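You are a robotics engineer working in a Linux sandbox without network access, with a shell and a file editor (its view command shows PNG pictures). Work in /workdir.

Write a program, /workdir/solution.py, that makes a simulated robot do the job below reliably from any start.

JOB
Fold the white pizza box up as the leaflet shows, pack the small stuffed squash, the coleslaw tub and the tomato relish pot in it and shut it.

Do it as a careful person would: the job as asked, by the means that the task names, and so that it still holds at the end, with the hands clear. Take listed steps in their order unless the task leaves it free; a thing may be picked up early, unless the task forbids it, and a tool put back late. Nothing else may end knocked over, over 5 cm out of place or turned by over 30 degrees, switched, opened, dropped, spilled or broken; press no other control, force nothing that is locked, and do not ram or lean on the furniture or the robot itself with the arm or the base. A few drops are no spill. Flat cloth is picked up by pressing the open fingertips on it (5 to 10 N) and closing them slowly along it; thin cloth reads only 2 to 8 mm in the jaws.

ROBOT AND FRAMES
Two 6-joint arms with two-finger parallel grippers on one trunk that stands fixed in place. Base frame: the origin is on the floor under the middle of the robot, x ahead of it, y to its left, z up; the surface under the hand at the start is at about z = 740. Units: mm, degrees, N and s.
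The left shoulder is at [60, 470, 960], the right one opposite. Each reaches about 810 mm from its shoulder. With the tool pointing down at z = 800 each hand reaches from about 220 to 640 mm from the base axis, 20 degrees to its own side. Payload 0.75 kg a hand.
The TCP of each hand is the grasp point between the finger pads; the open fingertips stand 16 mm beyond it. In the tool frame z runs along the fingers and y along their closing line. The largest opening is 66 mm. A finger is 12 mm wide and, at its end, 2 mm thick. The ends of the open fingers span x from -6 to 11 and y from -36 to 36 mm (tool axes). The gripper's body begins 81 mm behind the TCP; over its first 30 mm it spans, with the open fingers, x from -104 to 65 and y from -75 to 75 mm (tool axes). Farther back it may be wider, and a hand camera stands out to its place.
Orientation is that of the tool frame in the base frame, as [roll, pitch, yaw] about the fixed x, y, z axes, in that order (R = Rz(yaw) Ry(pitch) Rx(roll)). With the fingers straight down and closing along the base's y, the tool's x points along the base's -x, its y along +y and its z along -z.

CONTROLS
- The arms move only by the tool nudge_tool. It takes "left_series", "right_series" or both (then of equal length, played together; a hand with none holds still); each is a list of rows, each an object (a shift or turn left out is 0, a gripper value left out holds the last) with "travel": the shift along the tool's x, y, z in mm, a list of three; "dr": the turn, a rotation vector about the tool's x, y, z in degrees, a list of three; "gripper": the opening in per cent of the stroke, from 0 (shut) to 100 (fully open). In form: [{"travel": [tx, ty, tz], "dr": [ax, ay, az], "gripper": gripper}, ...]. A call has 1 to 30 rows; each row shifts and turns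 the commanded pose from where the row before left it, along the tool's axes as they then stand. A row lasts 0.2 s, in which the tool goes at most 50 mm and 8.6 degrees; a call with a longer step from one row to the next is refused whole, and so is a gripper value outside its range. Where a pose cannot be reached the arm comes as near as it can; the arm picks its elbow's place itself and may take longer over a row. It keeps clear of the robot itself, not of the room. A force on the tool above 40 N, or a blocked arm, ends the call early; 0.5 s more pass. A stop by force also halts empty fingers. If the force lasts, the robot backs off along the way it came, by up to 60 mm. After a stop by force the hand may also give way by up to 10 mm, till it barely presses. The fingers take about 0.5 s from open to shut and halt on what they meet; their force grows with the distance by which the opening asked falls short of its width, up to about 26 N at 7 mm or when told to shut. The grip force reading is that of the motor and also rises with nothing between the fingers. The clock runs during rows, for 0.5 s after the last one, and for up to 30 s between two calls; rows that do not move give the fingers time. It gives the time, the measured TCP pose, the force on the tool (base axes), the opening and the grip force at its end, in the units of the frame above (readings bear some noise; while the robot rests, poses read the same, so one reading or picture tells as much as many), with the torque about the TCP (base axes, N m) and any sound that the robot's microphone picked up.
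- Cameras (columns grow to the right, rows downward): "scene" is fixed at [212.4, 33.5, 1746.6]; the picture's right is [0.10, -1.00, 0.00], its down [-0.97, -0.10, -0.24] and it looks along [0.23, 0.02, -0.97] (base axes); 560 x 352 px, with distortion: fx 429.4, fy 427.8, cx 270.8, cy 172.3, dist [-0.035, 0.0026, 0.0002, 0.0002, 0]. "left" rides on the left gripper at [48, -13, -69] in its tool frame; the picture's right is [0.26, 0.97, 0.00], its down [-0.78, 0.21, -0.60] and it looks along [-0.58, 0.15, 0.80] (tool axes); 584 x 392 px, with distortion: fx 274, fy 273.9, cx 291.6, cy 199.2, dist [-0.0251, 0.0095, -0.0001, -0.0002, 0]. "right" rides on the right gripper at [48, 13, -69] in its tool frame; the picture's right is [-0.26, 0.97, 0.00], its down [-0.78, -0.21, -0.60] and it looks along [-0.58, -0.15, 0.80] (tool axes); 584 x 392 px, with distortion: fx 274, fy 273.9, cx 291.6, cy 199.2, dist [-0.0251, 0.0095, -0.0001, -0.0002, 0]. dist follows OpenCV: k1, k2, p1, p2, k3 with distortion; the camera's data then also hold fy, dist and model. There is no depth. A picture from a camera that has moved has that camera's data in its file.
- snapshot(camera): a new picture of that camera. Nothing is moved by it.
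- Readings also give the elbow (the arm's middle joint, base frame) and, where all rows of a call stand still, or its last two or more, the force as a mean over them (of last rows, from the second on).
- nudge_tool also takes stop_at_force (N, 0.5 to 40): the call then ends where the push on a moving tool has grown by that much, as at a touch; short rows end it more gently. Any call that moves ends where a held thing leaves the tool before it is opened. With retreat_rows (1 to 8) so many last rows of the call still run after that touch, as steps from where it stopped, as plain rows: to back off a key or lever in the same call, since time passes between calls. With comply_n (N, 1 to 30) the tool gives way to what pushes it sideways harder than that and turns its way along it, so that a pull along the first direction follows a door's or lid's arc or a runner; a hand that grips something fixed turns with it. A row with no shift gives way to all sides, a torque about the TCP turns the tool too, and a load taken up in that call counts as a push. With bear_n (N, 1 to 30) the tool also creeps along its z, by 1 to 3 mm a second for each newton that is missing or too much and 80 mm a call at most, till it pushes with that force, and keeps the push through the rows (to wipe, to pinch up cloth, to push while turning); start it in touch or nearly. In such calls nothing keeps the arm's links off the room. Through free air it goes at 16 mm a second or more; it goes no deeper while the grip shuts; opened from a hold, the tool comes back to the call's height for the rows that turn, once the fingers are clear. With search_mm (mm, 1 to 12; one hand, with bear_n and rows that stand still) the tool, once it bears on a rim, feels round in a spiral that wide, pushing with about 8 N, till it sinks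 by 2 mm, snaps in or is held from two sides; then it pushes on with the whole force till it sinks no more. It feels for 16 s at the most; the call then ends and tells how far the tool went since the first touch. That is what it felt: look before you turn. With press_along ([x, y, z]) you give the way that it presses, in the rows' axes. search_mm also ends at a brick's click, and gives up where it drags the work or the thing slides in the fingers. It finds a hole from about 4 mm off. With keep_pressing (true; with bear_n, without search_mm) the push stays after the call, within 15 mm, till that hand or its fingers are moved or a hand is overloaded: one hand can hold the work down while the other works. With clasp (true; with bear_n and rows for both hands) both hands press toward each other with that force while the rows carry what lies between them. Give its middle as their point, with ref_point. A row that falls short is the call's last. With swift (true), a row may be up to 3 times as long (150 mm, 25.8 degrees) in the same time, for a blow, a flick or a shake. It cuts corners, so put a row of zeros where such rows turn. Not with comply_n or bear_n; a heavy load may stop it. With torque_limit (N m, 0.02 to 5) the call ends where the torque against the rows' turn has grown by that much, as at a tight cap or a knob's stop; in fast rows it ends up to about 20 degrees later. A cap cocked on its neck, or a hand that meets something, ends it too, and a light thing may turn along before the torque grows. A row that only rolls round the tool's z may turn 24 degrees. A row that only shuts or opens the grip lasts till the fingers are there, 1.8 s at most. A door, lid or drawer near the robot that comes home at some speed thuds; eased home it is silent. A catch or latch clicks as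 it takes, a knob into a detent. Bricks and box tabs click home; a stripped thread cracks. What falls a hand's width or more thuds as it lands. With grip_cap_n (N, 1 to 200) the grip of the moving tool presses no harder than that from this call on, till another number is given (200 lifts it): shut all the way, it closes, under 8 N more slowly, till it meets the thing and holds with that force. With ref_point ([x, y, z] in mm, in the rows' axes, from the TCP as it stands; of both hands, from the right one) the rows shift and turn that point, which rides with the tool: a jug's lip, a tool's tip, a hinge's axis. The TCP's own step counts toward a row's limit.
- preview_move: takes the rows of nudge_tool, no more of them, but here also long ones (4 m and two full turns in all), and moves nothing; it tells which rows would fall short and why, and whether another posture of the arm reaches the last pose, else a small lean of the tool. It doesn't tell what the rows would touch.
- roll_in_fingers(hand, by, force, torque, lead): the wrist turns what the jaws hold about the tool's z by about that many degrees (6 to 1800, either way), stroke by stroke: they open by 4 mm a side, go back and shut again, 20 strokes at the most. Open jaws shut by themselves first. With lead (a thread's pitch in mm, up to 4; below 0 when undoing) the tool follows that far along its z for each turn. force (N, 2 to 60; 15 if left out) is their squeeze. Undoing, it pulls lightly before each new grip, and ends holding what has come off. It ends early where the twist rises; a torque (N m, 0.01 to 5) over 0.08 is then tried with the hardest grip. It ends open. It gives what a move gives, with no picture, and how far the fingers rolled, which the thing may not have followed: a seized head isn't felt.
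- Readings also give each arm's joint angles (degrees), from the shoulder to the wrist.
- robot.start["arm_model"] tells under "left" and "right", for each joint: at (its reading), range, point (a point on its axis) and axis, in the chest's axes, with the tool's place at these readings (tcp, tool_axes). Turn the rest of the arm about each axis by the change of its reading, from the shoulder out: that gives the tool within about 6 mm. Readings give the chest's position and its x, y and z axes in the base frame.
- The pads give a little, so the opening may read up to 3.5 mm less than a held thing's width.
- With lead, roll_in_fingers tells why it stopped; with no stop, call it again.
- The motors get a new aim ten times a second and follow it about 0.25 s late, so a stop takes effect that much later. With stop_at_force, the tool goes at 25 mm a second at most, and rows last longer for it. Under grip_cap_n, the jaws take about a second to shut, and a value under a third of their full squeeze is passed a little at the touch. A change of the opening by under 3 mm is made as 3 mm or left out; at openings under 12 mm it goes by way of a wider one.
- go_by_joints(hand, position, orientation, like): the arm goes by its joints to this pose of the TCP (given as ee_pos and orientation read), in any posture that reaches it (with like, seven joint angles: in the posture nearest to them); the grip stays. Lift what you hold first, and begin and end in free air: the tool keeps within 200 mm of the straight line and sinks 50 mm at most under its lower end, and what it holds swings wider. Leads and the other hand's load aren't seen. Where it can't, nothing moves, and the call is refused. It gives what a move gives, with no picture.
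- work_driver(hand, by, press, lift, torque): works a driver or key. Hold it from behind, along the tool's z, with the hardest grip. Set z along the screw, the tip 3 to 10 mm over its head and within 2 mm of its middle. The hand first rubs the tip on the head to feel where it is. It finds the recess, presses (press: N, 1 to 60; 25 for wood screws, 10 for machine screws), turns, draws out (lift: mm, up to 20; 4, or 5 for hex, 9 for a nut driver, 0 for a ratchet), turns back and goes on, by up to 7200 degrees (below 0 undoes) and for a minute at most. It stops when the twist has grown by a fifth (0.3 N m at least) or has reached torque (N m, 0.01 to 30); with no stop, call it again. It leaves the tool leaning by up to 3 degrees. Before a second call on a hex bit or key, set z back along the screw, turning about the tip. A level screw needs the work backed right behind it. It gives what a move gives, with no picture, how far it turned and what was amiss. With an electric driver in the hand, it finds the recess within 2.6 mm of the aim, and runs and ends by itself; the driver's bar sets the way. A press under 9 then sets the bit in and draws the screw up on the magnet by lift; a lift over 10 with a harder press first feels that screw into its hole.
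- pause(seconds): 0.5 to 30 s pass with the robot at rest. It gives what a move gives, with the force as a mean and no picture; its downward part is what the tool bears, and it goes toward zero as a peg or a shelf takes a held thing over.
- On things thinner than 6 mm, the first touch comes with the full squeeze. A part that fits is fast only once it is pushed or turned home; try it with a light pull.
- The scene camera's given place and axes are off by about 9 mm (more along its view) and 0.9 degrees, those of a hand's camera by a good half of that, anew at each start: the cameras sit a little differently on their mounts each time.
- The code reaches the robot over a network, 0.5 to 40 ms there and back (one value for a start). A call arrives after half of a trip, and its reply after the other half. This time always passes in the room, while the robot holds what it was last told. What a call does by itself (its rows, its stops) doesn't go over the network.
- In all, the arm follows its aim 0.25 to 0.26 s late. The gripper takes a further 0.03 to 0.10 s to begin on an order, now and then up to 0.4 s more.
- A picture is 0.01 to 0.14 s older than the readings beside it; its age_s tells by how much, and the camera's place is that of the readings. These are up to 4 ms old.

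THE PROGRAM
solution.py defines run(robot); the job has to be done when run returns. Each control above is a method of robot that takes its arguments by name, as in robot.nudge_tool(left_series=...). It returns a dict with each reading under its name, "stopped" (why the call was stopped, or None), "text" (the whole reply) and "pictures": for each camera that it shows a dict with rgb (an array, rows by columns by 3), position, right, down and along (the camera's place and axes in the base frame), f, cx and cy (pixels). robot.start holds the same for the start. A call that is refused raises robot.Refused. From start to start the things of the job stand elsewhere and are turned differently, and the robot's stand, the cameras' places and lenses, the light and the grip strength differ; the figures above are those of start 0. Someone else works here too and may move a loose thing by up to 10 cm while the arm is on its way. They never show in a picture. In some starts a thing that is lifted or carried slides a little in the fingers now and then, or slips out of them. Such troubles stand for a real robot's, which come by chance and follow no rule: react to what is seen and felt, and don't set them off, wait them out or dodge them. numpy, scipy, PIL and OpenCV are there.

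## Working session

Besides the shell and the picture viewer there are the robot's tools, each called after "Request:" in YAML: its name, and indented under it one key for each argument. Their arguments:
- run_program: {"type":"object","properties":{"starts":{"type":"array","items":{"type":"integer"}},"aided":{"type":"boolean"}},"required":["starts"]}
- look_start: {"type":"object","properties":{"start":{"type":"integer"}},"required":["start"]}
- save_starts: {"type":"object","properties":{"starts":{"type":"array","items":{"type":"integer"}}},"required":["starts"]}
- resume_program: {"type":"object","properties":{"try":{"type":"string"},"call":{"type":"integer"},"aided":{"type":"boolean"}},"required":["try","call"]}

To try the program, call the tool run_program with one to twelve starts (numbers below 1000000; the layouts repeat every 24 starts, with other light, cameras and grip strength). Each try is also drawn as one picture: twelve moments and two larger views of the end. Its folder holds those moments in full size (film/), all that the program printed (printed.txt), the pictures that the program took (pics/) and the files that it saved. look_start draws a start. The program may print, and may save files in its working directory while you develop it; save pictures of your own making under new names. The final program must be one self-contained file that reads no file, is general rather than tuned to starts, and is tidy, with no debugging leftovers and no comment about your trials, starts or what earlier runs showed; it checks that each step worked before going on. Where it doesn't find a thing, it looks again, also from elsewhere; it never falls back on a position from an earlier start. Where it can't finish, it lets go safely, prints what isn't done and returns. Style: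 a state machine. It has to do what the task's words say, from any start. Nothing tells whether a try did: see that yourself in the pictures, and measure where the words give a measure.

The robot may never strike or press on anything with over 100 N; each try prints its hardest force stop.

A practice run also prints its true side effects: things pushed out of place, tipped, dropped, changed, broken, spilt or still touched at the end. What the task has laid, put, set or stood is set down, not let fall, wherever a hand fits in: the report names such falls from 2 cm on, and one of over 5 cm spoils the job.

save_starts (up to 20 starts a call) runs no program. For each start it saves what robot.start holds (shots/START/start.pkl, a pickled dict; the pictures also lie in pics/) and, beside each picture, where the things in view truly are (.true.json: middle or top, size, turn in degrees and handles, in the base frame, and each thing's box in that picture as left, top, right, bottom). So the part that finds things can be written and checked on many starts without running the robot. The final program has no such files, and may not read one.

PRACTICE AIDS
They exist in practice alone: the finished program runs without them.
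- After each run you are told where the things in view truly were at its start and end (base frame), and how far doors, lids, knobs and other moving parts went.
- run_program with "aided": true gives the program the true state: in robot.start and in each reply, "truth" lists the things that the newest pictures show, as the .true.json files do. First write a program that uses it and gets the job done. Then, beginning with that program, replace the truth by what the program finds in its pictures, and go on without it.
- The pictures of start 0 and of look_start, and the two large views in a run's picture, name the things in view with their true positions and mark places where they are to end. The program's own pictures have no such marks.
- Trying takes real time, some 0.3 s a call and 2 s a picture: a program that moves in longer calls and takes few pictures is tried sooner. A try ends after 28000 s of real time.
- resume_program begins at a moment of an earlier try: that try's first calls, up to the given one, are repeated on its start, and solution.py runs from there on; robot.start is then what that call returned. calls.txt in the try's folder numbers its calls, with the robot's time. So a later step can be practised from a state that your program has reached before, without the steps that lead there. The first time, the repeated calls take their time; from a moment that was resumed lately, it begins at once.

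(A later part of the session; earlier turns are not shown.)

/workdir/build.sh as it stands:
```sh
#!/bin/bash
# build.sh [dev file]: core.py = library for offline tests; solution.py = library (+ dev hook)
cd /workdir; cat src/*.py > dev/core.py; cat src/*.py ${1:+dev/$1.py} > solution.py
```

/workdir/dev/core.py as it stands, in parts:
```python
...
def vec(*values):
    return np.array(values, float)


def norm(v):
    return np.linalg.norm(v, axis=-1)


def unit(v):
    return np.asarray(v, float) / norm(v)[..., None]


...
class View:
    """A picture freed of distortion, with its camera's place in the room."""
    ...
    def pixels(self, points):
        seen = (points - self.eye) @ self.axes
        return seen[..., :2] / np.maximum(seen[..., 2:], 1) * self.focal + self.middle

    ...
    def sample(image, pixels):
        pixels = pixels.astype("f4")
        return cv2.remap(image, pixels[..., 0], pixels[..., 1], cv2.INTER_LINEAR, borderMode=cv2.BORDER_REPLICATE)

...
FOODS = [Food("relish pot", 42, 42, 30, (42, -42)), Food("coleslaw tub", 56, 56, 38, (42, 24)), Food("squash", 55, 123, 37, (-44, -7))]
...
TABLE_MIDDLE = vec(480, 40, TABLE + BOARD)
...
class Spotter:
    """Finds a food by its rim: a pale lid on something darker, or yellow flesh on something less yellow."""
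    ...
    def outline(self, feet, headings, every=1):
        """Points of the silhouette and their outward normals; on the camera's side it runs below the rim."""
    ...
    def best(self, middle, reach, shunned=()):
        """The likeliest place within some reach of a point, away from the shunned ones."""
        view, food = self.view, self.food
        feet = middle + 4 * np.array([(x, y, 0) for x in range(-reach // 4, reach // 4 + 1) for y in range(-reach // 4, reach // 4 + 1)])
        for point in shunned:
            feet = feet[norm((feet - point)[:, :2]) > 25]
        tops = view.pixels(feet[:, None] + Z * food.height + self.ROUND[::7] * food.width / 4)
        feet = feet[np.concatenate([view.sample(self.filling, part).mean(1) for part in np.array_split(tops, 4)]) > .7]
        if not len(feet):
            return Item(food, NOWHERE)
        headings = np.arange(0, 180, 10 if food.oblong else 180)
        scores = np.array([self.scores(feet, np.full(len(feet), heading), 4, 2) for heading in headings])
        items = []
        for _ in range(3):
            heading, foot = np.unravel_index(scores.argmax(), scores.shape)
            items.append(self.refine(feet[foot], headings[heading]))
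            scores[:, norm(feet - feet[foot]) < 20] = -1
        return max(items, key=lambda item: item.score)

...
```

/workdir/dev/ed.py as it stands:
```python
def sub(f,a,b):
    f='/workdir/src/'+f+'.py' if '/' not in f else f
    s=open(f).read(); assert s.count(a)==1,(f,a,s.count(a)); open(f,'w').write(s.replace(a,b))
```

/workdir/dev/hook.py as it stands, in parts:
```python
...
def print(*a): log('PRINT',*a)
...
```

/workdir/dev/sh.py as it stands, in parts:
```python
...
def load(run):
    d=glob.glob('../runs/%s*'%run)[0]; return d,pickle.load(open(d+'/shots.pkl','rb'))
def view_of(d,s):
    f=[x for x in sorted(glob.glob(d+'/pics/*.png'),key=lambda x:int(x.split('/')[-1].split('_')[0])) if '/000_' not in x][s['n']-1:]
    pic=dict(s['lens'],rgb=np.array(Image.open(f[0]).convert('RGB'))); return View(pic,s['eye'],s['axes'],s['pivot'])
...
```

```bash
cd /workdir; sed -n 1,95p src/d_see.py
```

```text
# ---------------------------------------------------------------- seeing the box

class View:
    """A picture freed of distortion, with its camera's place in the room."""

    DIRECTIONS = 16

    def __init__(self, picture, eye, axes, pivot):
        self.eye, self.axes, self.pivot = eye, axes, pivot
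        self.focal, self.middle = vec(picture["f"], picture["fy"]), vec(picture["cx"], picture["cy"])
        lens = np.array([[picture["f"], 0, picture["cx"]], [0, picture["fy"], picture["cy"]], [0, 0, 1]])
        self.rgb = cv2.undistort(np.asarray(picture["rgb"], np.uint8), lens, vec(*picture["dist"]))
        self.size = vec(*self.rgb.shape[1::-1])
        smooth = cv2.GaussianBlur(self.rgb.astype("f4"), (0, 0), .8)
        self.colour = smooth * (200 / np.percentile(smooth.reshape(-1, 3)[::7], 97, axis=0)).astype("f4")
        red, green, blue = cv2.split(self.colour)
        self.green = (green - red) / (green + red + 20) / .08
        shade = -np.log(blue + 15) / .3
        self.channels = shade, self.green, np.maximum(self.green, -.3) + .6 * shade
        self.dark = np.maximum(red, green) < 66
        solid = cv2.morphologyEx(self.dark.astype("u1"), cv2.MORPH_OPEN, np.ones((8, 8), "u1"))
        self.hidden = cv2.dilate(solid, np.ones((9, 9), "u1")).astype("f4")
        self.hidden[:3] = self.hidden[-3:] = self.hidden[:, :3] = self.hidden[:, -3:] = 1
        self._votes = {}

    def pixels(self, points):
        seen = (points - self.eye) @ self.axes
        return seen[..., :2] / np.maximum(seen[..., 2:], 1) * self.focal + self.middle

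    def rays(self, pixels):
        flat = (pixels - self.middle) / self.focal
        return unit(np.concatenate([flat, np.ones_like(flat[..., :1])], -1)) @ self.axes.T

    def on_level(self, pixels, height):
        rays = self.rays(pixels)
        return self.eye + rays * (height - self.eye[2]) / np.minimum(rays[..., 2:], -1e-3)

    def nudged(self, rise, tilt):
        """The same picture with the camera raised, and tilted about its pivot."""
        other, spin = copy.copy(self), turn([*tilt, 0])
        other.pivot = self.pivot + rise * Z
        other.eye, other.axes = other.pivot + spin @ (self.eye - self.pivot), spin @ self.axes
        return other

    def carried(self, seen, known):
        """The same picture with the camera moved so that the box, as it was seen, lies where it is known to."""
        other = copy.copy(self)
        other.eye, other.pivot = known.at(*seen.local(self.eye)), known.at(*seen.local(self.pivot))
        other.axes = known.axes @ seen.axes.T @ self.axes
        return other

    @staticmethod
    def sample(image, pixels):
        pixels = pixels.astype("f4")
        return cv2.remap(image, pixels[..., 0], pixels[..., 1], cv2.INTER_LINEAR, borderMode=cv2.BORDER_REPLICATE)

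    def votes(self, slack):
        """Half-size maps of how well an edge of each kind and direction, or a face, fits within some pixels."""
        if slack not in self._votes:
            disc = cv2.getStructuringElement(cv2.MORPH_ELLIPSE, (slack | 1, slack | 1))
            clear, maps = 1 - self.hidden[::2, ::2], []
            for channel in self.channels:
                dx, dy = (cv2.Sobel(cv2.pyrDown(channel), cv2.CV_32F, *d, scale=.25) for d in ((1, 0), (0, 1)))
                for angle in np.arange(self.DIRECTIONS) * 360 / self.DIRECTIONS:
                    c, s = float(cosd(angle)), float(sind(angle))
                    step = np.clip(2.2 * (c * dx + s * dy - 1.4 * np.abs(c * dy - s * dx)) - .2, 0, 1) * clear
                    maps.append((cv2.blur(cv2.dilate(step, disc), (3, 3)) - .35) * clear)
            maps.append(-cv2.erode((self.green[::2, ::2] > .6) * clear, disc))
            self._votes[slack] = np.array(maps, "f4")
        return self._votes[slack]


class Edges:
    """The edges of the box that a view should show, each with the way its picture gets greener or darker."""

    def __init__(self, view, box):
        self.frames = origins, axes = box.frames()
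        inward = np.array([panel.out for panel in PANELS]) * np.tan(np.radians(np.clip(box.angles, 0, 130) / 2))[:, None]
        flat = SHEET.points - CARD / 2 * inward[SHEET.valley]
        points = origins[SHEET.panel] + np.einsum("nij,nj->ni", axes[SHEET.panel], flat)
        pixels = view.pixels(points)
        index = np.flatnonzero(np.all((pixels > -40) & (pixels < view.size + 40), 1)
                               & ((points - view.eye) @ view.axes[:, 2] > 40))
        points, pixels = points[index], pixels[index]
        along = view.pixels(points + np.einsum("nij,nj->ni", axes[SHEET.panel[index]], SHEET.tangents[index])) - pixels
        normals = unit(along[:, ::-1] * [1, -1] + 1e-9)
        distance = norm(points - view.eye)
        aside = normals * np.maximum(.7 * view.focal[0] / distance, .6)[:, None]
        reach, shade = SHEET.shades(self.frames, view.eye, view.rays(np.concatenate([pixels + aside, pixels - aside])))
        reach, shade = reach.reshape(2, -1), shade.reshape(2, -1)
        rim = reach.max(0) > 1e8
        step = np.where(rim, np.sign(reach[0] - reach[1]), shade[0] - shade[1])
        slot = index >= SHEET.first_slot
```

```bash
cd /workdir; ls runs/092_start9/pics | sed -n '226,232p'; python3 - <<'E'
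from PIL import Image
import glob
def g(r,n): return Image.open(sorted(glob.glob(f'runs/092_start{r}/pics/{n:03d}_*.png'))[0]).convert('RGB')
ims=[g(9,114),g(37,113).rotate(180),g(37,114),g(8,173).rotate(180),g(8,171).rotate(180),g(37,121).rotate(180)]
W=Image.new('RGB',(584*3,392*2))
for i,m in enumerate(ims): W.paste(m,(584*(i%3),392*(i//3)))
W.save('v/m.png')
E
grep -A12 "SPOT 110 scene squash" runs/092_start37/out.txt | cut -c1-170
```

```text
559_left.png
563_right.json
563_right.png
572_right.json
572_right.png
585_left.json
585_left.png
  SPOT 110 scene squash 0.82 [509.0 227.5 750.0] -0 level 750.0 err [5.0 -1.5] -4
 CARRY Slide [-102.1 40.0 28.0] [358.5 -110.0] -1 -> [370.5 10.0] -1
   521 travel:429<approach r e [6.1 4.1 -0.0] tip [-94.2 42.8 88.0] F [-0.4 1.1 1.7] op 65.8/0 box 357,-109 -1
  LOOK 111 right 43 0.81 blur 1.2 moved [-2.0 0.3] -0.2 err [-0.5 -0.7] -0.0 rise 0.8 [-0.1 0.2] wt 82(86)~1.5 nw 38(38)~6.0 fwg 40(40)~4.1 0.3s
   523 home_in:407<carry r e [5.0 2.3 0.1] tip [-97.4 41.6 62.1] F [0.4 1.4 1.4] op 23.9/0 box 357,-109 -1
   524 home_in:411<carry r e [-0.7 -0.8 -0.8] tip [-103.3 38.5 61.2] F [1.8 4.4 -0.9] op 23.9/0 box 357,-109 -1
   525 carry:1073<g r e [-0.6 0.1 1.8] tip [-103.2 39.4 29.8] F [0.9 1.1 1.0] op 23.9/0 box 357,-109 -1
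   526 carry:1074<g r e [-0.9 0.5 1.0] tip [-101.8 40.6 29.0] F [-0.3 -0.8 7.7] op 1.8/29 box 356,-108 0
   527 carry:1076<g r e [-1.7 0.0 1.8] tip [-101.4 39.6 30.8] F [-1.9 -6.3 0.6] op 1.8/29 box 368,10 -1
   528 withdraw:1301<carry r e [-3.2 -0.4 -0.5] tip [-103.9 38.1 87.5] F [0.7 0.7 -1.5] op 66.0/0 box 369,11 -1
  LOOK 112 right 31 0.74 blur 1.4 moved [-2.3 0.0] -0.3 err [-0.7 -1.0] -0.1 rise 0.0 [-0.0 0.1] wt 81(86)~1.5 nw 38(38)~6.0 fwg 40(40)~4.1 0.7s
 STEP Pack {'pick': Grip(side=-1, heading=np.float64(29.148291984043027), tilt=14, roll=0), 'place': Grip(side=-1, heading=-30, tilt=14, roll=0)} margin 45 at [368.3 10.0
   530 park:435<aim r e [-7.5 3.2 -5.4] tip [-36.7 -548.1 244.5] F [3.8 -1.4 1.2] op 66.0/0 box 369,11 -1Traceback (most recent call last):
  File "<stdin>", line 4, in <module>
  File "<stdin>", line 3, in g
IndexError: list index out of range
```

View /workdir/v/m.png

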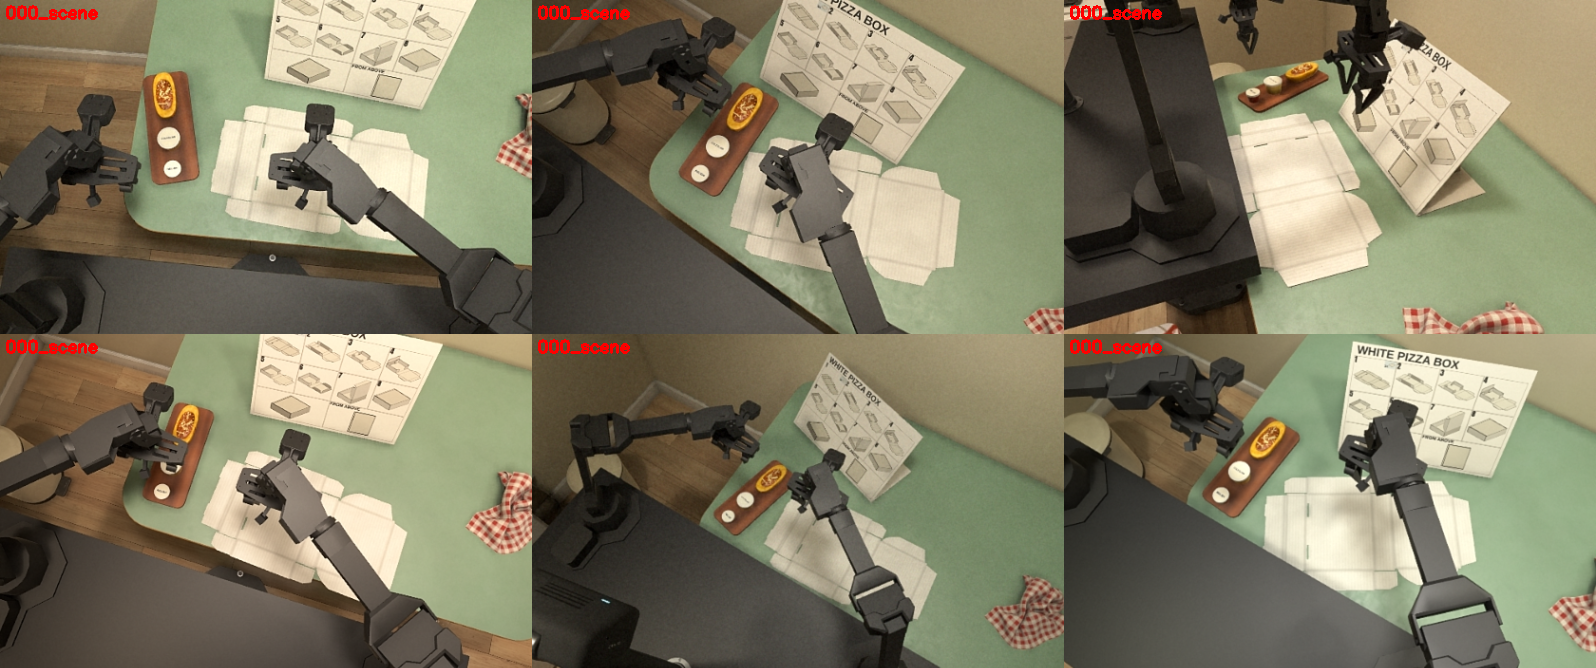

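```bash
cd /workdir/dev; sed -n 1,12p sh.py | cut -c1-220; cat > _k.py <<'E'
from sh import *
def g(r,n):
    d='../runs/092_start%d'%r; s=[s for s in pickle.load(open(d+'/spots.pkl','rb')) if s['n']==n][0]; v=view_of(d,s); im=np.uint8(np.clip(v.colour,0,255))
    return Image.fromarray(im if s['cam']=='scene' else im[::-1,::-1])
ims=[g(9,114),g(37,113),g(37,115),g(8,173),g(8,171),g(37,121)]
W=Image.new('RGB',(584*3,392*2))
for i,m in enumerate(ims): W.paste(m,(584*(i%3),392*(i//3)))
W.resize((1460,653)).save('../v/m.png')
E
python3 _k.py && echo ok
```

```text
# sh.py RUN n... : redo the fits of logged shots, draw them
from core import *
import pickle,sys,glob,time
from PIL import Image
np.set_printoptions(precision=1,suppress=True,linewidth=200)
def load(run):
    d=glob.glob('../runs/%s*'%run)[0]; return d,pickle.load(open(d+'/shots.pkl','rb'))
def view_of(d,s):
    f=[x for x in sorted(glob.glob(d+'/pics/*.png'),key=lambda x:int(x.split('/')[-1].split('_')[0])) if '/000_' not in x][s['n']-1:]
    pic=dict(s['lens'],rgb=np.array(Image.open(f[0]).convert('RGB'))); return View(pic,s['eye'],s['axes'],s['pivot'])
def draw(fit,k=2):
    v=fit.view; im=cv2.resize(v.rgb,None,fx=k,fy=k); e=Edges(v,fit.box); o,w,ins=e.measure(v,2)
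ok
```

View /workdir/v/m.png

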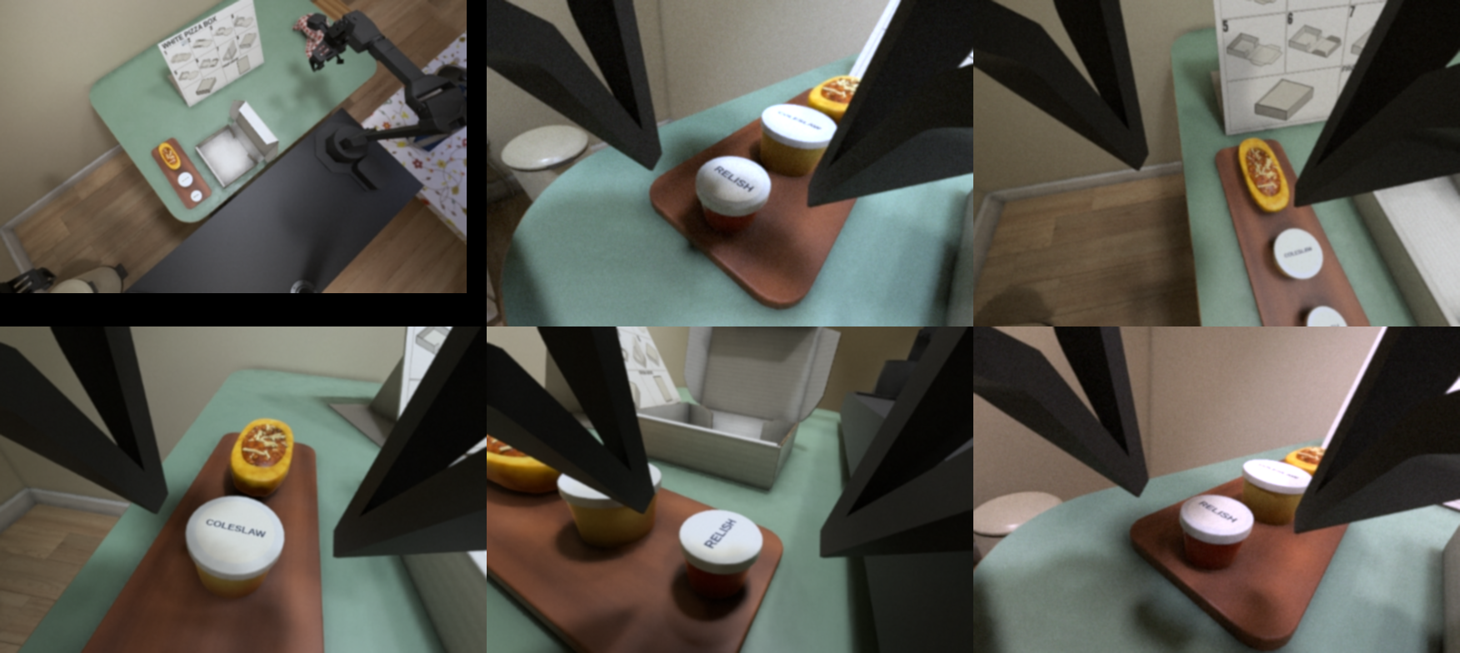

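```bash
cd /workdir/dev; cat > sp2.py <<'E'
# score at the truth against the best score elsewhere, for all logged food pictures
from sh import *
import json,os,core
def cases():
    if os.path.exists('/tmp/spotcases.pkl'): return pickle.load(open('/tmp/spotcases.pkl','rb'))
    o=[]
    for f in sorted(glob.glob('../runs/09*/spots.pkl')+glob.glob('../runs/1[0-9][0-9]_*/spots.pkl')):
        d=os.path.dirname(f); S=pickle.load(open(f,'rb')); seen=set()
        for s in S:
            if not s['truth'] or (s['n'],s['food']) in seen: continue
            seen.add((s['n'],s['food'])); t=s['truth'][0]
            if s['cam']=='scene' and sum(c[0].startswith(d[8:]+':') and c[1]=='scene' and c[2]==s['food'] for c in o)>=1: continue
            v=view_of(d,s); true=vec(*t['centre'][:2],750); p=v.pixels(true+Z*30)
            if np.any(p<25) or np.any(p>v.size-25) or v.sample(v.hidden,p[None,None])[0,0]>.5: continue
            o.append((d[8:]+':%d'%s['n'],s['cam'],s['food'],dict(s['lens'],rgb=np.array(Image.open([x for x in sorted(glob.glob(d+'/pics/*.png'),key=lambda x:int(x.split('/')[-1].split('_')[0])) if '/000_' not in x][s['n']-1]).convert('RGB'))),s['eye'],s['axes'],true))
    pickle.dump(o,open('/tmp/spotcases.pkl','wb')); return o
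def test(only='pot tub'):
    R=[]
    for name,cam,fn,pic,eye,axes,true in cases():
        if fn.split()[-1] not in only: continue
        food=[f for f in FOODS if f.name==fn][0]; v=View(pic,eye,axes,eye); sp=core.Spotter(v,food)
        a=sp.best(true,16); b=sp.best(TABLE_MIDDLE if cam=='scene' else true,400 if cam=='scene' else 120,[true,true+8*X,true-8*X,true+8*Y,true-8*Y]); R.append((cam=='scene',name,fn.split()[-1],a.score,b.score,norm((a.foot-true)[:2])))
    for sc in (0,1):
        r=[x for x in R if x[0]==sc]; A=np.array([x[3:] for x in r])
        print('scene' if sc else 'hand',len(r),'true min/10%%/med %.2f %.2f %.2f'%tuple(np.percentile(A[:,0],[0,10,50])),'false max/90%% %.2f %.2f'%tuple(np.percentile(A[:,1],[100,90])),'err %.1f'%A[:,2].mean())
        print('   low',['%s %s %.2f/%.2f'%x[1:5] for x in sorted(r,key=lambda x:x[3]-x[4])[:5]])
if __name__=='__main__': test(*sys.argv[1:])
E
cd ..; ./build.sh; cd dev; time python3 sp2.py; python3 sp2.py squash
```

```text
hand 25 true min/10%/med 0.43 0.67 0.84 false max/90% 0.47 0.45 err 4.3
   low ['092_start37:113 pot 0.43/0.42', '092_start8:173 tub 0.57/0.31', '092_start37:121 pot 0.68/0.41', '090_start14:136 pot 0.80/0.46', '092_start29:110 pot 0.85/0.46']
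scene 24 true min/10%/med 0.52 0.70 0.83 false max/90% 0.88 0.63 err 4.4
   low ['092_start9:114 tub 0.80/0.88', '090_start22:138 pot 0.52/0.53', '092_start37:110 tub 0.75/0.65', '090_start0:108 pot 0.69/0.49', '090_start12:108 pot 0.67/0.44']
hand 16 true min/10%/med 0.51 0.76 0.84 false max/90% 0.51 0.48 err 7.2
   low ['092_start1:134 squash 0.51/0.43', '092_start9:115 squash 0.74/0.51', '092_start11:118 squash 0.77/0.47', '092_start29:114 squash 0.80/0.47', '090_start22:148 squash 0.80/0.46']
scene 11 true min/10%/med 0.76 0.77 0.81 false max/90% 0.74 0.56 err 5.7
   low ['090_start14:132 squash 0.77/0.74', '090_start12:108 squash 0.81/0.56', '092_start28:113 squash 0.80/0.55', '092_start1:129 squash 0.76/0.49', '092_start8:168 squash 0.83/0.51']
real	0m9.419s
user	0m9.005s
sys	0m0.838s
```

```bash
cd /workdir/dev; cat > _k.py <<'E'
import sp2,core
from core import *
def variant(gmax,k,g0,gk,red_k=0,below_k=1,sl=1.4):
    class S(Spotter0):
        def __init__(s,view,food):
            Spotter0.__init__(s,view,food)
            red,green,blue=cv2.split(view.colour)
            s.filling=((blue>.55*red)&(view.green<gmax)&(blue>40)).astype('f4')
            s.tone=np.log((blue+15)/np.sqrt(red+15))/k-gk*np.clip(view.green-g0,0,2)
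        def scores(self, feet, headings, slack, every=1):
            view = self.view
            points, normals = self.outline(feet, headings, every)
            slack = max(slack, sl * norm(feet[0] - view.eye) / view.focal[0])
            inner, outer = (view.pixels(points + normals * step) for step in (-slack, slack))
            step = np.tanh(view.sample(self.tone, inner) - view.sample(self.tone, outer))
            seen = 1 - np.maximum(view.sample(view.hidden, inner), view.sample(view.hidden, outer))
            middle = points.mean(1, keepdims=True)
            filled = view.sample(self.filling, view.pixels(middle + .72 * (points - middle)))
            below = points[..., 2] < feet[:, 2:] + self.food.height - 4
            step = step - below_k*below * view.sample(self.filling, outer)
            return ((step - .6 * (1 - filled)) * seen + .3 * (1 - seen)).mean(1)
    return S
Spotter0=core.Spotter
for a in [(1.2,.15,0,.6),(1.2,.15,.4,1),(1.2,.10,.4,1),(1.2,.10,.4,1,0,.5),(1.2,.10,.4,1,0,0),(1.2,.10,.4,1,0,.5,2),(1.5,.12,.4,1,0,.5)]:
    core.Spotter=variant(*a); print(a); sp2.test()
E
python3 _k.py | cut -c1-200 | sed "s/09._start//g; s/'//g"
```

```text
(1.2, 0.15, 0, 0.6)Traceback (most recent call last):
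  File "/workdir/dev/_k.py", line 25, in <module>
    core.Spotter=variant(*a); print(a); sp2.test()
                                        ~~~~~~~~^^
  File "/workdir/dev/sp2.py", line 22, in test
    a=sp.best(true,16); b=sp.best(TABLE_MIDDLE if cam=='scene' else true,400 if cam=='scene' else 120,[true,true+8*X,true-8*X,true+8*Y,true-8*Y]); R.append((cam=='scene',name,fn.split()[-1],a.score,b.score,norm((a.foot-true)[:2])))
                          ~~~~~~~^^^^^^^^^^^^^^^^^^^^^^^^^^^^^^^^^^^^^^^^^^^^^^^^^^^^^^^^^^^^^^^^^^^^^^^^^^^^^^^^^^^^^^^^^^^^^^^^^^^^^^^^^^^^^^^^
  File "/workdir/dev/core.py", line 2054, in best
    scores = np.array([self.scores(feet, np.full(len(feet), heading), 4, 2) for heading in headings])
                       ~~~~~~~~~~~^^^^^^^^^^^^^^^^^^^^^^^^^^^^^^^^^^^^^^^^^
  File "/workdir/dev/_k.py", line 15, in scores
    step = np.tanh(view.sample(self.tone, inner) - view.sample(self.tone, outer))
                   ~~~~~~~~~~~^^^^^^^^^^^^^^^^^^
  File "/workdir/dev/core.py", line 693, in sample
    return cv2.remap(image, pixels[..., 0], pixels[..., 1], cv2.INTER_LINEAR, borderMode=cv2.BORDER_REPLICATE)
           ~~~~~~~~~^^^^^^^^^^^^^^^^^^^^^^^^^^^^^^^^^^^^^^^^^^^^^^^^^^^^^^^^^^^^^^^^^^^^^^^^^^^^^^^^^^^^^^^^^^
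cv2.error: OpenCV(4.12.0) /io/opencv/modules/imgproc/src/imgwarp.cpp:1713: error: (-215:Assertion failed) dst.cols < SHRT_MAX && dst.rows < SHRT_MAX && src.cols < SHRT_MAX && src.rows < SHRT_MAX in function 'remap'
```

```bash
cd /workdir/dev; cat > _f.py <<'E'
from ed import sub
sub('d_see','''        pixels = pixels.astype("f4")
        return cv2.remap(image, pixels[..., 0], pixels[..., 1], cv2.INTER_LINEAR, borderMode=cv2.BORDER_REPLICATE)
''','''        parts = np.array_split(pixels.astype("f4").reshape(1, -1, 2), pixels.size // 60000 + 1, axis=1)
        values = [cv2.remap(image, part, None, cv2.INTER_LINEAR, borderMode=cv2.BORDER_REPLICATE) for part in parts if part.size]
        return np.hstack(values or [[]]).reshape(pixels.shape[:-1])
''')
sub('i_pack','''        feet = feet[np.concatenate([view.sample(self.filling, part).mean(1) for part in np.array_split(tops, 4)]) > .7]
''','''        feet = feet[view.sample(self.filling, tops).mean(1) > .7]
''')
E
python3 _f.py; grep -n "sample(" ../src/d_see.py; cd ..; ./build.sh; cd dev; python3 _k.py | cut -c1-200 | sed "s/09._start//g; s/'//g"
```

```text
55:    def sample(image, pixels):
110:        profile = np.choose(self.channel[:, None], [sum(view.sample(channel, line + k * along) for k in (-1, 0, 1)) / 3
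112:        clear = view.sample(view.hidden, line)[:, 3:-3] < .5
257:        profile = view.sample(bright, pixels[:, None] + steps[:, None] * normals[:, None])
(1.2, 0.15, 0, 0.6)
hand 25 true min/10%/med 0.43 0.67 0.84 false max/90% 0.47 0.43 err 4.3
   low [37:113 pot 0.43/0.42, 8:173 tub 0.57/0.32, 37:121 pot 0.68/0.41, 8:171 pot 0.66/0.35, 14:136 pot 0.80/0.46]
scene 24 true min/10%/med 0.52 0.70 0.83 false max/90% 0.88 0.63 err 4.5
   low [9:114 tub 0.80/0.88, 22:138 pot 0.52/0.53, 37:110 tub 0.75/0.65, 0:108 pot 0.69/0.49, 12:108 pot 0.67/0.46]
(1.2, 0.15, 0.4, 1)
hand 25 true min/10%/med 0.45 0.67 0.84 false max/90% 0.47 0.43 err 4.3
   low [37:113 pot 0.45/0.42, 8:173 tub 0.57/0.32, 37:121 pot 0.68/0.41, 8:171 pot 0.66/0.35, 14:136 pot 0.81/0.43]
scene 24 true min/10%/med 0.54 0.70 0.83 false max/90% 0.88 0.64 err 4.5
   low [9:114 tub 0.80/0.88, 22:138 pot 0.54/0.53, 37:110 tub 0.75/0.65, 0:108 pot 0.69/0.49, 12:108 pot 0.67/0.46]
(1.2, 0.1, 0.4, 1)
hand 25 true min/10%/med 0.45 0.68 0.85 false max/90% 0.61 0.48 err 4.3
   low [37:113 pot 0.45/0.46, 14:136 pot 0.82/0.61, 8:173 tub 0.57/0.36, 37:121 pot 0.69/0.46, 8:171 pot 0.67/0.33]
scene 24 true min/10%/med 0.60 0.71 0.84 false max/90% 0.96 0.77 err 4.9
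   low [9:114 tub 0.80/0.96, 37:110 tub 0.75/0.79, 22:138 pot 0.60/0.55, 28:113 tub 0.76/0.64, 12:108 pot 0.67/0.52]
(1.2, 0.1, 0.4, 1, 0, 0.5)
hand 25 true min/10%/med 0.50 0.71 0.86 false max/90% 0.67 0.63 err 4.2
   low [37:113 pot 0.50/0.64, 37:121 pot 0.69/0.54, 12:109 pot 0.86/0.67, 11:114 pot 0.82/0.61, 0:111 pot 0.86/0.62]
scene 24 true min/10%/med 0.77 0.85 0.92 false max/90% 0.96 0.80 err 4.6
   low [9:114 tub 0.90/0.96, 37:110 tub 0.87/0.80, 22:138 pot 0.77/0.69, 28:113 tub 0.88/0.78, 14:132 tub 0.99/0.83]
(1.2, 0.1, 0.4, 1, 0, 0)
hand 25 true min/10%/med 0.68 0.78 0.91 false max/90% 0.89 0.83 err 9.3
   low [37:113 pot 0.69/0.86, 37:121 pot 0.79/0.76, 12:109 pot 0.96/0.89, 11:114 pot 0.91/0.81, 0:111 pot 1.00/0.84]
scene 24 true min/10%/med 0.96 1.00 1.00 false max/90% 0.98 0.92 err 3.1
   low [14:132 pot 1.00/0.98, 22:138 pot 0.96/0.93, 9:114 tub 1.00/0.96, 28:113 tub 1.00/0.91, 14:132 tub 1.00/0.88]
(1.2, 0.1, 0.4, 1, 0, 0.5, 2)
hand 25 true min/10%/med 0.50 0.71 0.86 false max/90% 0.67 0.63 err 4.3
   low [37:113 pot 0.50/0.66, 37:121 pot 0.69/0.55, 12:109 pot 0.86/0.67, 11:114 pot 0.82/0.61, 0:111 pot 0.86/0.62]
scene 24 true min/10%/med 0.82 0.86 0.92 false max/90% 1.00 0.90 err 4.8
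   low [37:110 tub 0.87/0.97, 9:114 tub 0.91/1.00, 28:113 tub 0.88/0.86, 12:108 pot 0.84/0.81, 28:113 pot 0.86/0.79]
(1.5, 0.12, 0.4, 1, 0, 0.5)
hand 25 true min/10%/med 0.50 0.70 0.85 false max/90% 0.66 0.62 err 4.1
   low [37:113 pot 0.50/0.64, 37:121 pot 0.67/0.52, 12:109 pot 0.85/0.66, 11:114 pot 0.82/0.59, 8:173 tub 0.62/0.38]
scene 24 true min/10%/med 0.75 0.85 0.92 false max/90% 0.93 0.75 err 4.5
   low [9:114 tub 0.90/0.93, 22:138 pot 0.75/0.65, 37:110 tub 0.87/0.75, 28:113 tub 0.88/0.73, 14:132 tub 0.99/0.81]
```

```bash
cd /workdir/dev; cat > _k2.py <<'E'
import sp2,core
from sh import *
ims=[]
for name,cam,fn,pic,eye,axes,true in sp2.cases():
    if not any(name.endswith(k) and f in fn for k,f in (('37:113','pot'),('8:173','tub'),('37:121','pot'),('8:171','pot'),('22:138','pot'),('9:114','tub'))): continue
    food=[f for f in FOODS if f.name==fn][0]; v=View(pic,eye,axes,eye); sp=Spotter(v,food); it=sp.best(true,16)
    pts,n=sp.outline(it.foot[None],vec(0)); P=v.pixels(pts[0]); k=2 if cam!='scene' else 6; c=np.int32(P.mean(0)*k)
    print(name,it.foot-true)
    for im in (np.uint8(np.clip(v.colour,0,255)),np.uint8(np.dstack([np.clip((sp.tone-8)*20,0,255),np.clip((sp.tone-8)*20,0,255),sp.filling*255]))):
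        im=cv2.resize(im,None,fx=k,fy=k)
        for p in P: cv2.circle(im,tuple(np.int32(p*k+k/2)),2,(255,0,0),-1)
        ims.append(cv2.copyMakeBorder(im,150,150,150,150,0)[c[1]:c[1]+300,c[0]:c[0]+300][::-1,::-1])
Image.fromarray(np.vstack([np.hstack(ims[i::2]) for i in range(2)])).resize((1500,500)).save('../v/m.png')
E
python3 _k2.py
```

```text
090_start22:138 [-4.5  6.5  0. ]
092_start37:113 [-0.5 -0.8  1.5]
092_start37:121 [-0.4 -3.5  2.6]
092_start8:171 [ 2.3 -3.  -5.8]
092_start8:173 [ 0.4  2.3 -2.3]
092_start9:114 [ 0.5 -1.5  0. ]
```

View /workdir/v/m.png

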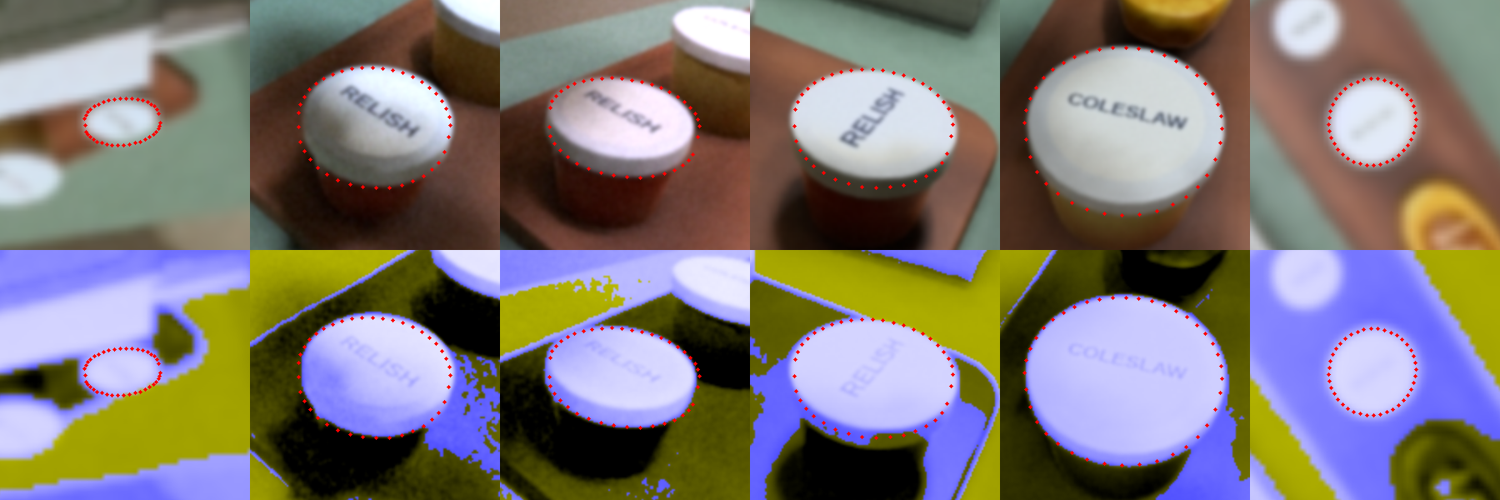

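```bash
cd /workdir/dev; cat > _k.py <<'E'
import sp2,core
from core import *
def variant(gmax,br,k,rim=5,sl=1.4,bk=1):
    class S(Spotter0):
        RIM=((-.1,.2),(0,rim))
        def __init__(s,view,food):
            Spotter0.__init__(s,view,food)
            red,green,blue=cv2.split(view.colour)
            s.filling=((blue>br*red)&(view.green<gmax)&(blue>40)).astype('f4')
            s.tone=np.log((blue+15)/np.sqrt(red+15))/k-.6*np.clip(view.green,0,2)
        def scores(self, feet, headings, slack, every=1):
            view = self.view
            points, normals = self.outline(feet, headings, every)
            slack = max(slack, sl * norm(feet[0] - view.eye) / view.focal[0])
            inner, outer = (view.pixels(points + normals * step) for step in (-slack, slack))
            step = np.tanh(view.sample(self.tone, inner) - view.sample(self.tone, outer))
            seen = 1 - np.maximum(view.sample(view.hidden, inner), view.sample(view.hidden, outer))
            middle = points.mean(1, keepdims=True)
            filled = view.sample(self.filling, view.pixels(middle + .72 * (points - middle)))
            below = points[..., 2] < feet[:, 2:] + self.food.height - 4
            step = step - bk*below * view.sample(self.filling, outer)
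            return ((step - .6 * (1 - filled)) * seen + .3 * (1 - seen)).mean(1)
    return S
Spotter0=core.Spotter
for a in [(.9,.7,.15),(.9,.78,.15),(.9,.78,.15,6),(.9,.78,.15,7),(.9,.78,.2,6,1.4,.7),(.9,.78,.2,6,1.1,.7)]:
    core.Spotter=variant(*a); print(a); sp2.test()
E
python3 _k.py | cut -c1-200 | sed "s/09._start//g; s/'//g"
```

```text
(0.9, 0.7, 0.15)
hand 25 true min/10%/med 0.54 0.73 0.85 false max/90% 0.49 0.47 err 4.0
   low [37:113 pot 0.54/0.43, 37:121 pot 0.70/0.48, 14:136 pot 0.81/0.46, 8:173 tub 0.65/0.30, 11:114 pot 0.82/0.43]
scene 24 true min/10%/med 0.61 0.92 1.00 false max/90% 0.88 0.70 err 3.9
   low [22:138 pot 0.61/0.53, 9:114 tub 0.98/0.88, 28:113 tub 1.00/0.76, 14:132 tub 0.99/0.70, 14:132 pot 0.91/0.60]
(0.9, 0.78, 0.15)
hand 25 true min/10%/med 0.54 0.73 0.85 false max/90% 0.50 0.47 err 3.9
   low [37:113 pot 0.54/0.47, 37:121 pot 0.70/0.49, 14:136 pot 0.81/0.46, 8:173 tub 0.65/0.30, 0:111 pot 0.85/0.47]
scene 24 true min/10%/med 0.65 0.96 1.00 false max/90% 0.87 0.65 err 3.5
   low [22:138 pot 0.65/0.56, 9:114 tub 1.00/0.87, 28:113 tub 1.00/0.76, 14:132 pot 0.93/0.64, 37:110 tub 1.00/0.65]
(0.9, 0.78, 0.15, 6)
hand 25 true min/10%/med 0.53 0.72 0.84 false max/90% 0.47 0.45 err 4.0
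   low [37:113 pot 0.53/0.47, 37:121 pot 0.68/0.43, 8:173 tub 0.68/0.30, 14:136 pot 0.81/0.43, 0:111 pot 0.84/0.46]
scene 24 true min/10%/med 0.62 0.94 1.00 false max/90% 0.80 0.65 err 3.4
   low [22:138 pot 0.62/0.58, 9:114 tub 1.00/0.80, 28:113 tub 1.00/0.74, 14:132 pot 0.93/0.67, 9:114 pot 0.94/0.58]
(0.9, 0.78, 0.15, 7)
hand 25 true min/10%/med 0.51 0.71 0.83 false max/90% 0.60 0.45 err 4.6
   low [37:113 pot 0.51/0.46, 12:109 pot 0.83/0.60, 37:121 pot 0.69/0.36, 14:136 pot 0.80/0.46, 8:173 tub 0.68/0.30]
scene 24 true min/10%/med 0.59 0.94 1.00 false max/90% 0.72 0.67 err 3.6
   low [22:138 pot 0.59/0.61, 14:132 pot 0.93/0.69, 9:114 tub 1.00/0.72, 28:113 tub 1.00/0.72, 9:114 pot 0.89/0.53]
(0.9, 0.78, 0.2, 6, 1.4, 0.7)
hand 25 true min/10%/med 0.53 0.70 0.84 false max/90% 0.54 0.47 err 4.1
   low [37:113 pot 0.53/0.54, 37:121 pot 0.67/0.42, 14:136 pot 0.79/0.45, 8:173 tub 0.65/0.30, 29:110 pot 0.84/0.48]
scene 24 true min/10%/med 0.63 0.93 1.00 false max/90% 0.73 0.60 err 3.4
   low [22:138 pot 0.63/0.57, 9:114 tub 0.99/0.73, 14:132 pot 0.93/0.65, 28:113 tub 1.00/0.62, 9:114 pot 0.94/0.53]
(0.9, 0.78, 0.2, 6, 1.1, 0.7)
hand 25 true min/10%/med 0.53 0.70 0.84 false max/90% 0.54 0.47 err 4.1
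   low [37:113 pot 0.53/0.54, 37:121 pot 0.67/0.42, 14:136 pot 0.79/0.45, 8:173 tub 0.65/0.30, 29:110 pot 0.84/0.48]
scene 24 true min/10%/med 0.58 0.91 0.99 false max/90% 0.60 0.51 err 3.5
   low [22:138 pot 0.58/0.52, 14:132 pot 0.91/0.55, 9:114 tub 0.97/0.60, 9:114 pot 0.91/0.50, 22:138 tub 0.88/0.44]
```

```bash
cd /workdir/dev; cat > _k.py <<'E'
import sp2,core,sys
from core import *
def variant(br,k,rim=6,sl=1.4,bk=1,fin=1):
    class S(Spotter0):
        RIM=((-.1,.2),(0,rim))
        def __init__(s,view,food):
            Spotter0.__init__(s,view,food)
            if food.oblong: return
            red,green,blue=cv2.split(view.colour)
            s.filling=((blue>br*red)&(view.green<.9)&(blue>40)).astype('f4')
            s.tone=np.log((blue+15)/np.sqrt(red+15))/k-.6*np.clip(view.green,0,2)
        def scores(self, feet, headings, slack, every=1):
            view = self.view
            points, normals = self.outline(feet, headings, every)
            pixels = view.pixels(points)
            outward = unit((np.roll(pixels, 1, 1) - np.roll(pixels, -1, 1))[..., ::-1] * [1, -1]+1e-9)
            if slack==2.5: slack*=fin
            slack = max(sl, slack * view.focal[0] / norm(feet[0] - view.eye))
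            inner, outer = pixels-slack*outward,pixels+slack*outward
            step = np.tanh(view.sample(self.tone, inner) - view.sample(self.tone, outer))
            seen = 1 - np.maximum(view.sample(view.hidden, inner), view.sample(view.hidden, outer))
            middle = points.mean(1, keepdims=True)
            filled = view.sample(self.filling, view.pixels(middle + .72 * (points - middle)))
            if not self.food.oblong:
                below = points[..., 2] < feet[:, 2:] + self.food.height - 4
                step = step - bk*below * view.sample(self.filling, outer)
            return ((step - .6 * (1 - filled)) * seen + .3 * (1 - seen)).mean(1)
    return S
Spotter0=core.Spotter
for a in [(.78,.15),(.78,.18,6,1.3,.7),(.78,.18,6,1.3,.7,.8)]:
    core.Spotter=variant(*a); print(a); sp2.test()
sp2.test('squash')
E
python3 _k.py | cut -c1-200 | sed "s/09._start//g; s/'//g"
```

```text
(0.78, 0.15)
hand 25 true min/10%/med 0.52 0.72 0.84 false max/90% 0.84 0.69 err 4.2
   low [12:109 pot 0.84/0.84, 37:113 pot 0.52/0.45, 0:111 pot 0.83/0.74, 1:130 pot 0.93/0.76, 37:121 pot 0.69/0.51]
scene 24 true min/10%/med 0.64 0.96 1.00 false max/90% 0.79 0.73 err 3.5
   low [22:138 pot 0.64/0.73, 14:132 pot 0.94/0.79, 9:114 tub 1.00/0.77, 28:113 tub 1.00/0.72, 14:132 tub 0.99/0.67]
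(0.78, 0.18, 6, 1.3, 0.7)
hand 25 true min/10%/med 0.51 0.72 0.84 false max/90% 0.83 0.71 err 4.1
   low [37:113 pot 0.51/0.54, 12:109 pot 0.84/0.83, 0:111 pot 0.83/0.77, 1:130 pot 0.93/0.76, 37:121 pot 0.68/0.50]
scene 24 true min/10%/med 0.68 0.95 1.00 false max/90% 0.73 0.67 err 3.4
   low [22:138 pot 0.68/0.69, 14:132 pot 0.95/0.73, 9:114 tub 0.99/0.69, 14:132 tub 0.99/0.62, 9:114 pot 0.93/0.53]
(0.78, 0.18, 6, 1.3, 0.7, 0.8)
hand 25 true min/10%/med 0.53 0.73 0.84 false max/90% 0.79 0.65 err 4.1
   low [37:113 pot 0.53/0.56, 12:109 pot 0.84/0.79, 0:111 pot 0.83/0.67, 37:121 pot 0.69/0.47, 28:114 pot 0.85/0.62]
scene 24 true min/10%/med 0.68 0.95 1.00 false max/90% 0.73 0.67 err 3.4
   low [22:138 pot 0.68/0.69, 14:132 pot 0.95/0.73, 9:114 tub 0.99/0.69, 14:132 tub 0.99/0.62, 9:114 pot 0.93/0.53]
hand 16 true min/10%/med 0.55 0.75 0.83 false max/90% 0.50 0.48 err 7.3
   low [1:134 squash 0.55/0.44, 9:115 squash 0.76/0.50, 11:118 squash 0.78/0.45, 12:113 squash 0.81/0.48, 0:115 squash 0.86/0.48]
scene 11 true min/10%/med 0.74 0.74 0.78 false max/90% 0.75 0.53 err 6.0
   low [14:132 squash 0.82/0.75, 12:108 squash 0.77/0.53, 28:113 squash 0.76/0.52, 1:129 squash 0.74/0.49, 8:168 squash 0.82/0.50]
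```

```bash
cd /workdir/dev; cat > _k.py <<'E'
import sp2,core,sys
from core import *
def variant(br,k,rim=6,sl=1.4,bk=1,dk=66,base=.3):
    class S(Spotter0):
        RIM=((-.1,.2),(0,rim))
        def __init__(s,view,food):
            Spotter0.__init__(s,view,food)
            red,green,blue=cv2.split(view.colour)
            s.hid=cv2.morphologyEx((np.maximum(red,green)<dk).astype('f4'),cv2.MORPH_OPEN,np.ones((8,8),'u1')); s.hid[:3] = s.hid[-3:] = s.hid[:, :3] = s.hid[:, -3:] = 1
            if food.oblong: return
            s.filling=((blue>br*red)&(view.green<.9)&(blue>40)).astype('f4')
            s.tone=np.log((blue+15)/np.sqrt(red+15))/k-.6*np.clip(view.green,0,2)
        def scores(self, feet, headings, slack, every=1):
            view = self.view
            points, normals = self.outline(feet, headings, every)
            slack = max(slack, sl * norm(feet[0] - view.eye) / view.focal[0])
            inner, outer = (view.pixels(points + normals * step) for step in (-slack, slack))
            step = np.tanh(view.sample(self.tone, inner) - view.sample(self.tone, outer))
            seen = 1 - view.sample(self.hid, inner)
            middle = points.mean(1, keepdims=True)
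            filled = view.sample(self.filling, view.pixels(middle + .72 * (points - middle)))
            if not self.food.oblong:
                below = points[..., 2] < feet[:, 2:] + self.food.height - 4
                step = step - bk*below * view.sample(self.filling, outer)
            return ((step - .6 * (1 - filled)) * seen + base * (1 - seen)).mean(1)
    return S
Spotter0=core.Spotter
for a in [(.78,.15),(.78,.18,6,1.3,.8,50),(.78,.18,6,1.3,.8,66,.1)]:
    core.Spotter=variant(*a); print(a); sp2.test()
sp2.test('squash')
E
python3 _k.py | cut -c1-200 | sed "s/09._start//g; s/'//g"
```

```text
(0.78, 0.15)
hand 25 true min/10%/med 0.87 0.95 1.00 false max/90% 0.61 0.49 err 4.0
   low [14:136 pot 0.95/0.61, 37:113 pot 1.00/0.56, 28:114 pot 0.98/0.50, 22:141 pot 0.92/0.43, 12:109 pot 0.95/0.44]
scene 24 true min/10%/med 0.62 0.94 1.00 false max/90% 0.93 0.72 err 3.4
   low [22:138 pot 0.62/0.93, 9:114 tub 1.00/0.80, 28:113 tub 1.00/0.74, 14:132 pot 0.93/0.67, 9:114 pot 0.94/0.58]
(0.78, 0.18, 6, 1.3, 0.8, 50)
hand 25 true min/10%/med 0.91 0.96 1.00 false max/90% 0.61 0.48 err 3.6
   low [28:114 pot 0.96/0.58, 37:113 pot 1.00/0.61, 22:141 pot 0.91/0.43, 29:110 pot 0.98/0.48, 14:136 pot 0.97/0.45]
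scene 24 true min/10%/med 0.62 0.93 1.00 false max/90% 0.94 0.61 err 3.5
   low [22:138 pot 0.62/0.94, 9:114 tub 0.99/0.72, 14:132 pot 0.93/0.61, 22:138 tub 0.93/0.54, 9:114 pot 0.93/0.53]
(0.78, 0.18, 6, 1.3, 0.8, 66, 0.1)
hand 25 true min/10%/med 0.90 0.94 1.00 false max/90% 0.61 0.45 err 4.2
   low [37:113 pot 1.00/0.61, 28:114 pot 0.97/0.55, 12:109 pot 0.94/0.43, 18:106 pot 0.95/0.44, 37:121 pot 0.97/0.43]
scene 24 true min/10%/med 0.62 0.93 1.00 false max/90% 0.89 0.61 err 3.5
   low [22:138 pot 0.62/0.89, 9:114 tub 0.99/0.72, 14:132 pot 0.93/0.61, 9:114 pot 0.93/0.53, 28:113 tub 1.00/0.60]
hand 16 true min/10%/med 0.80 0.82 0.97 false max/90% 0.50 0.44 err 6.1
   low [9:115 squash 0.82/0.43, 22:140 squash 0.89/0.50, 11:118 squash 0.80/0.37, 18:113 squash 0.85/0.39, 22:148 squash 0.85/0.37]
scene 11 true min/10%/med 0.74 0.75 0.79 false max/90% 0.71 0.53 err 6.0
   low [14:132 squash 0.75/0.71, 12:108 squash 0.78/0.53, 28:113 squash 0.77/0.53, 1:129 squash 0.74/0.48, 8:168 squash 0.81/0.50]
```

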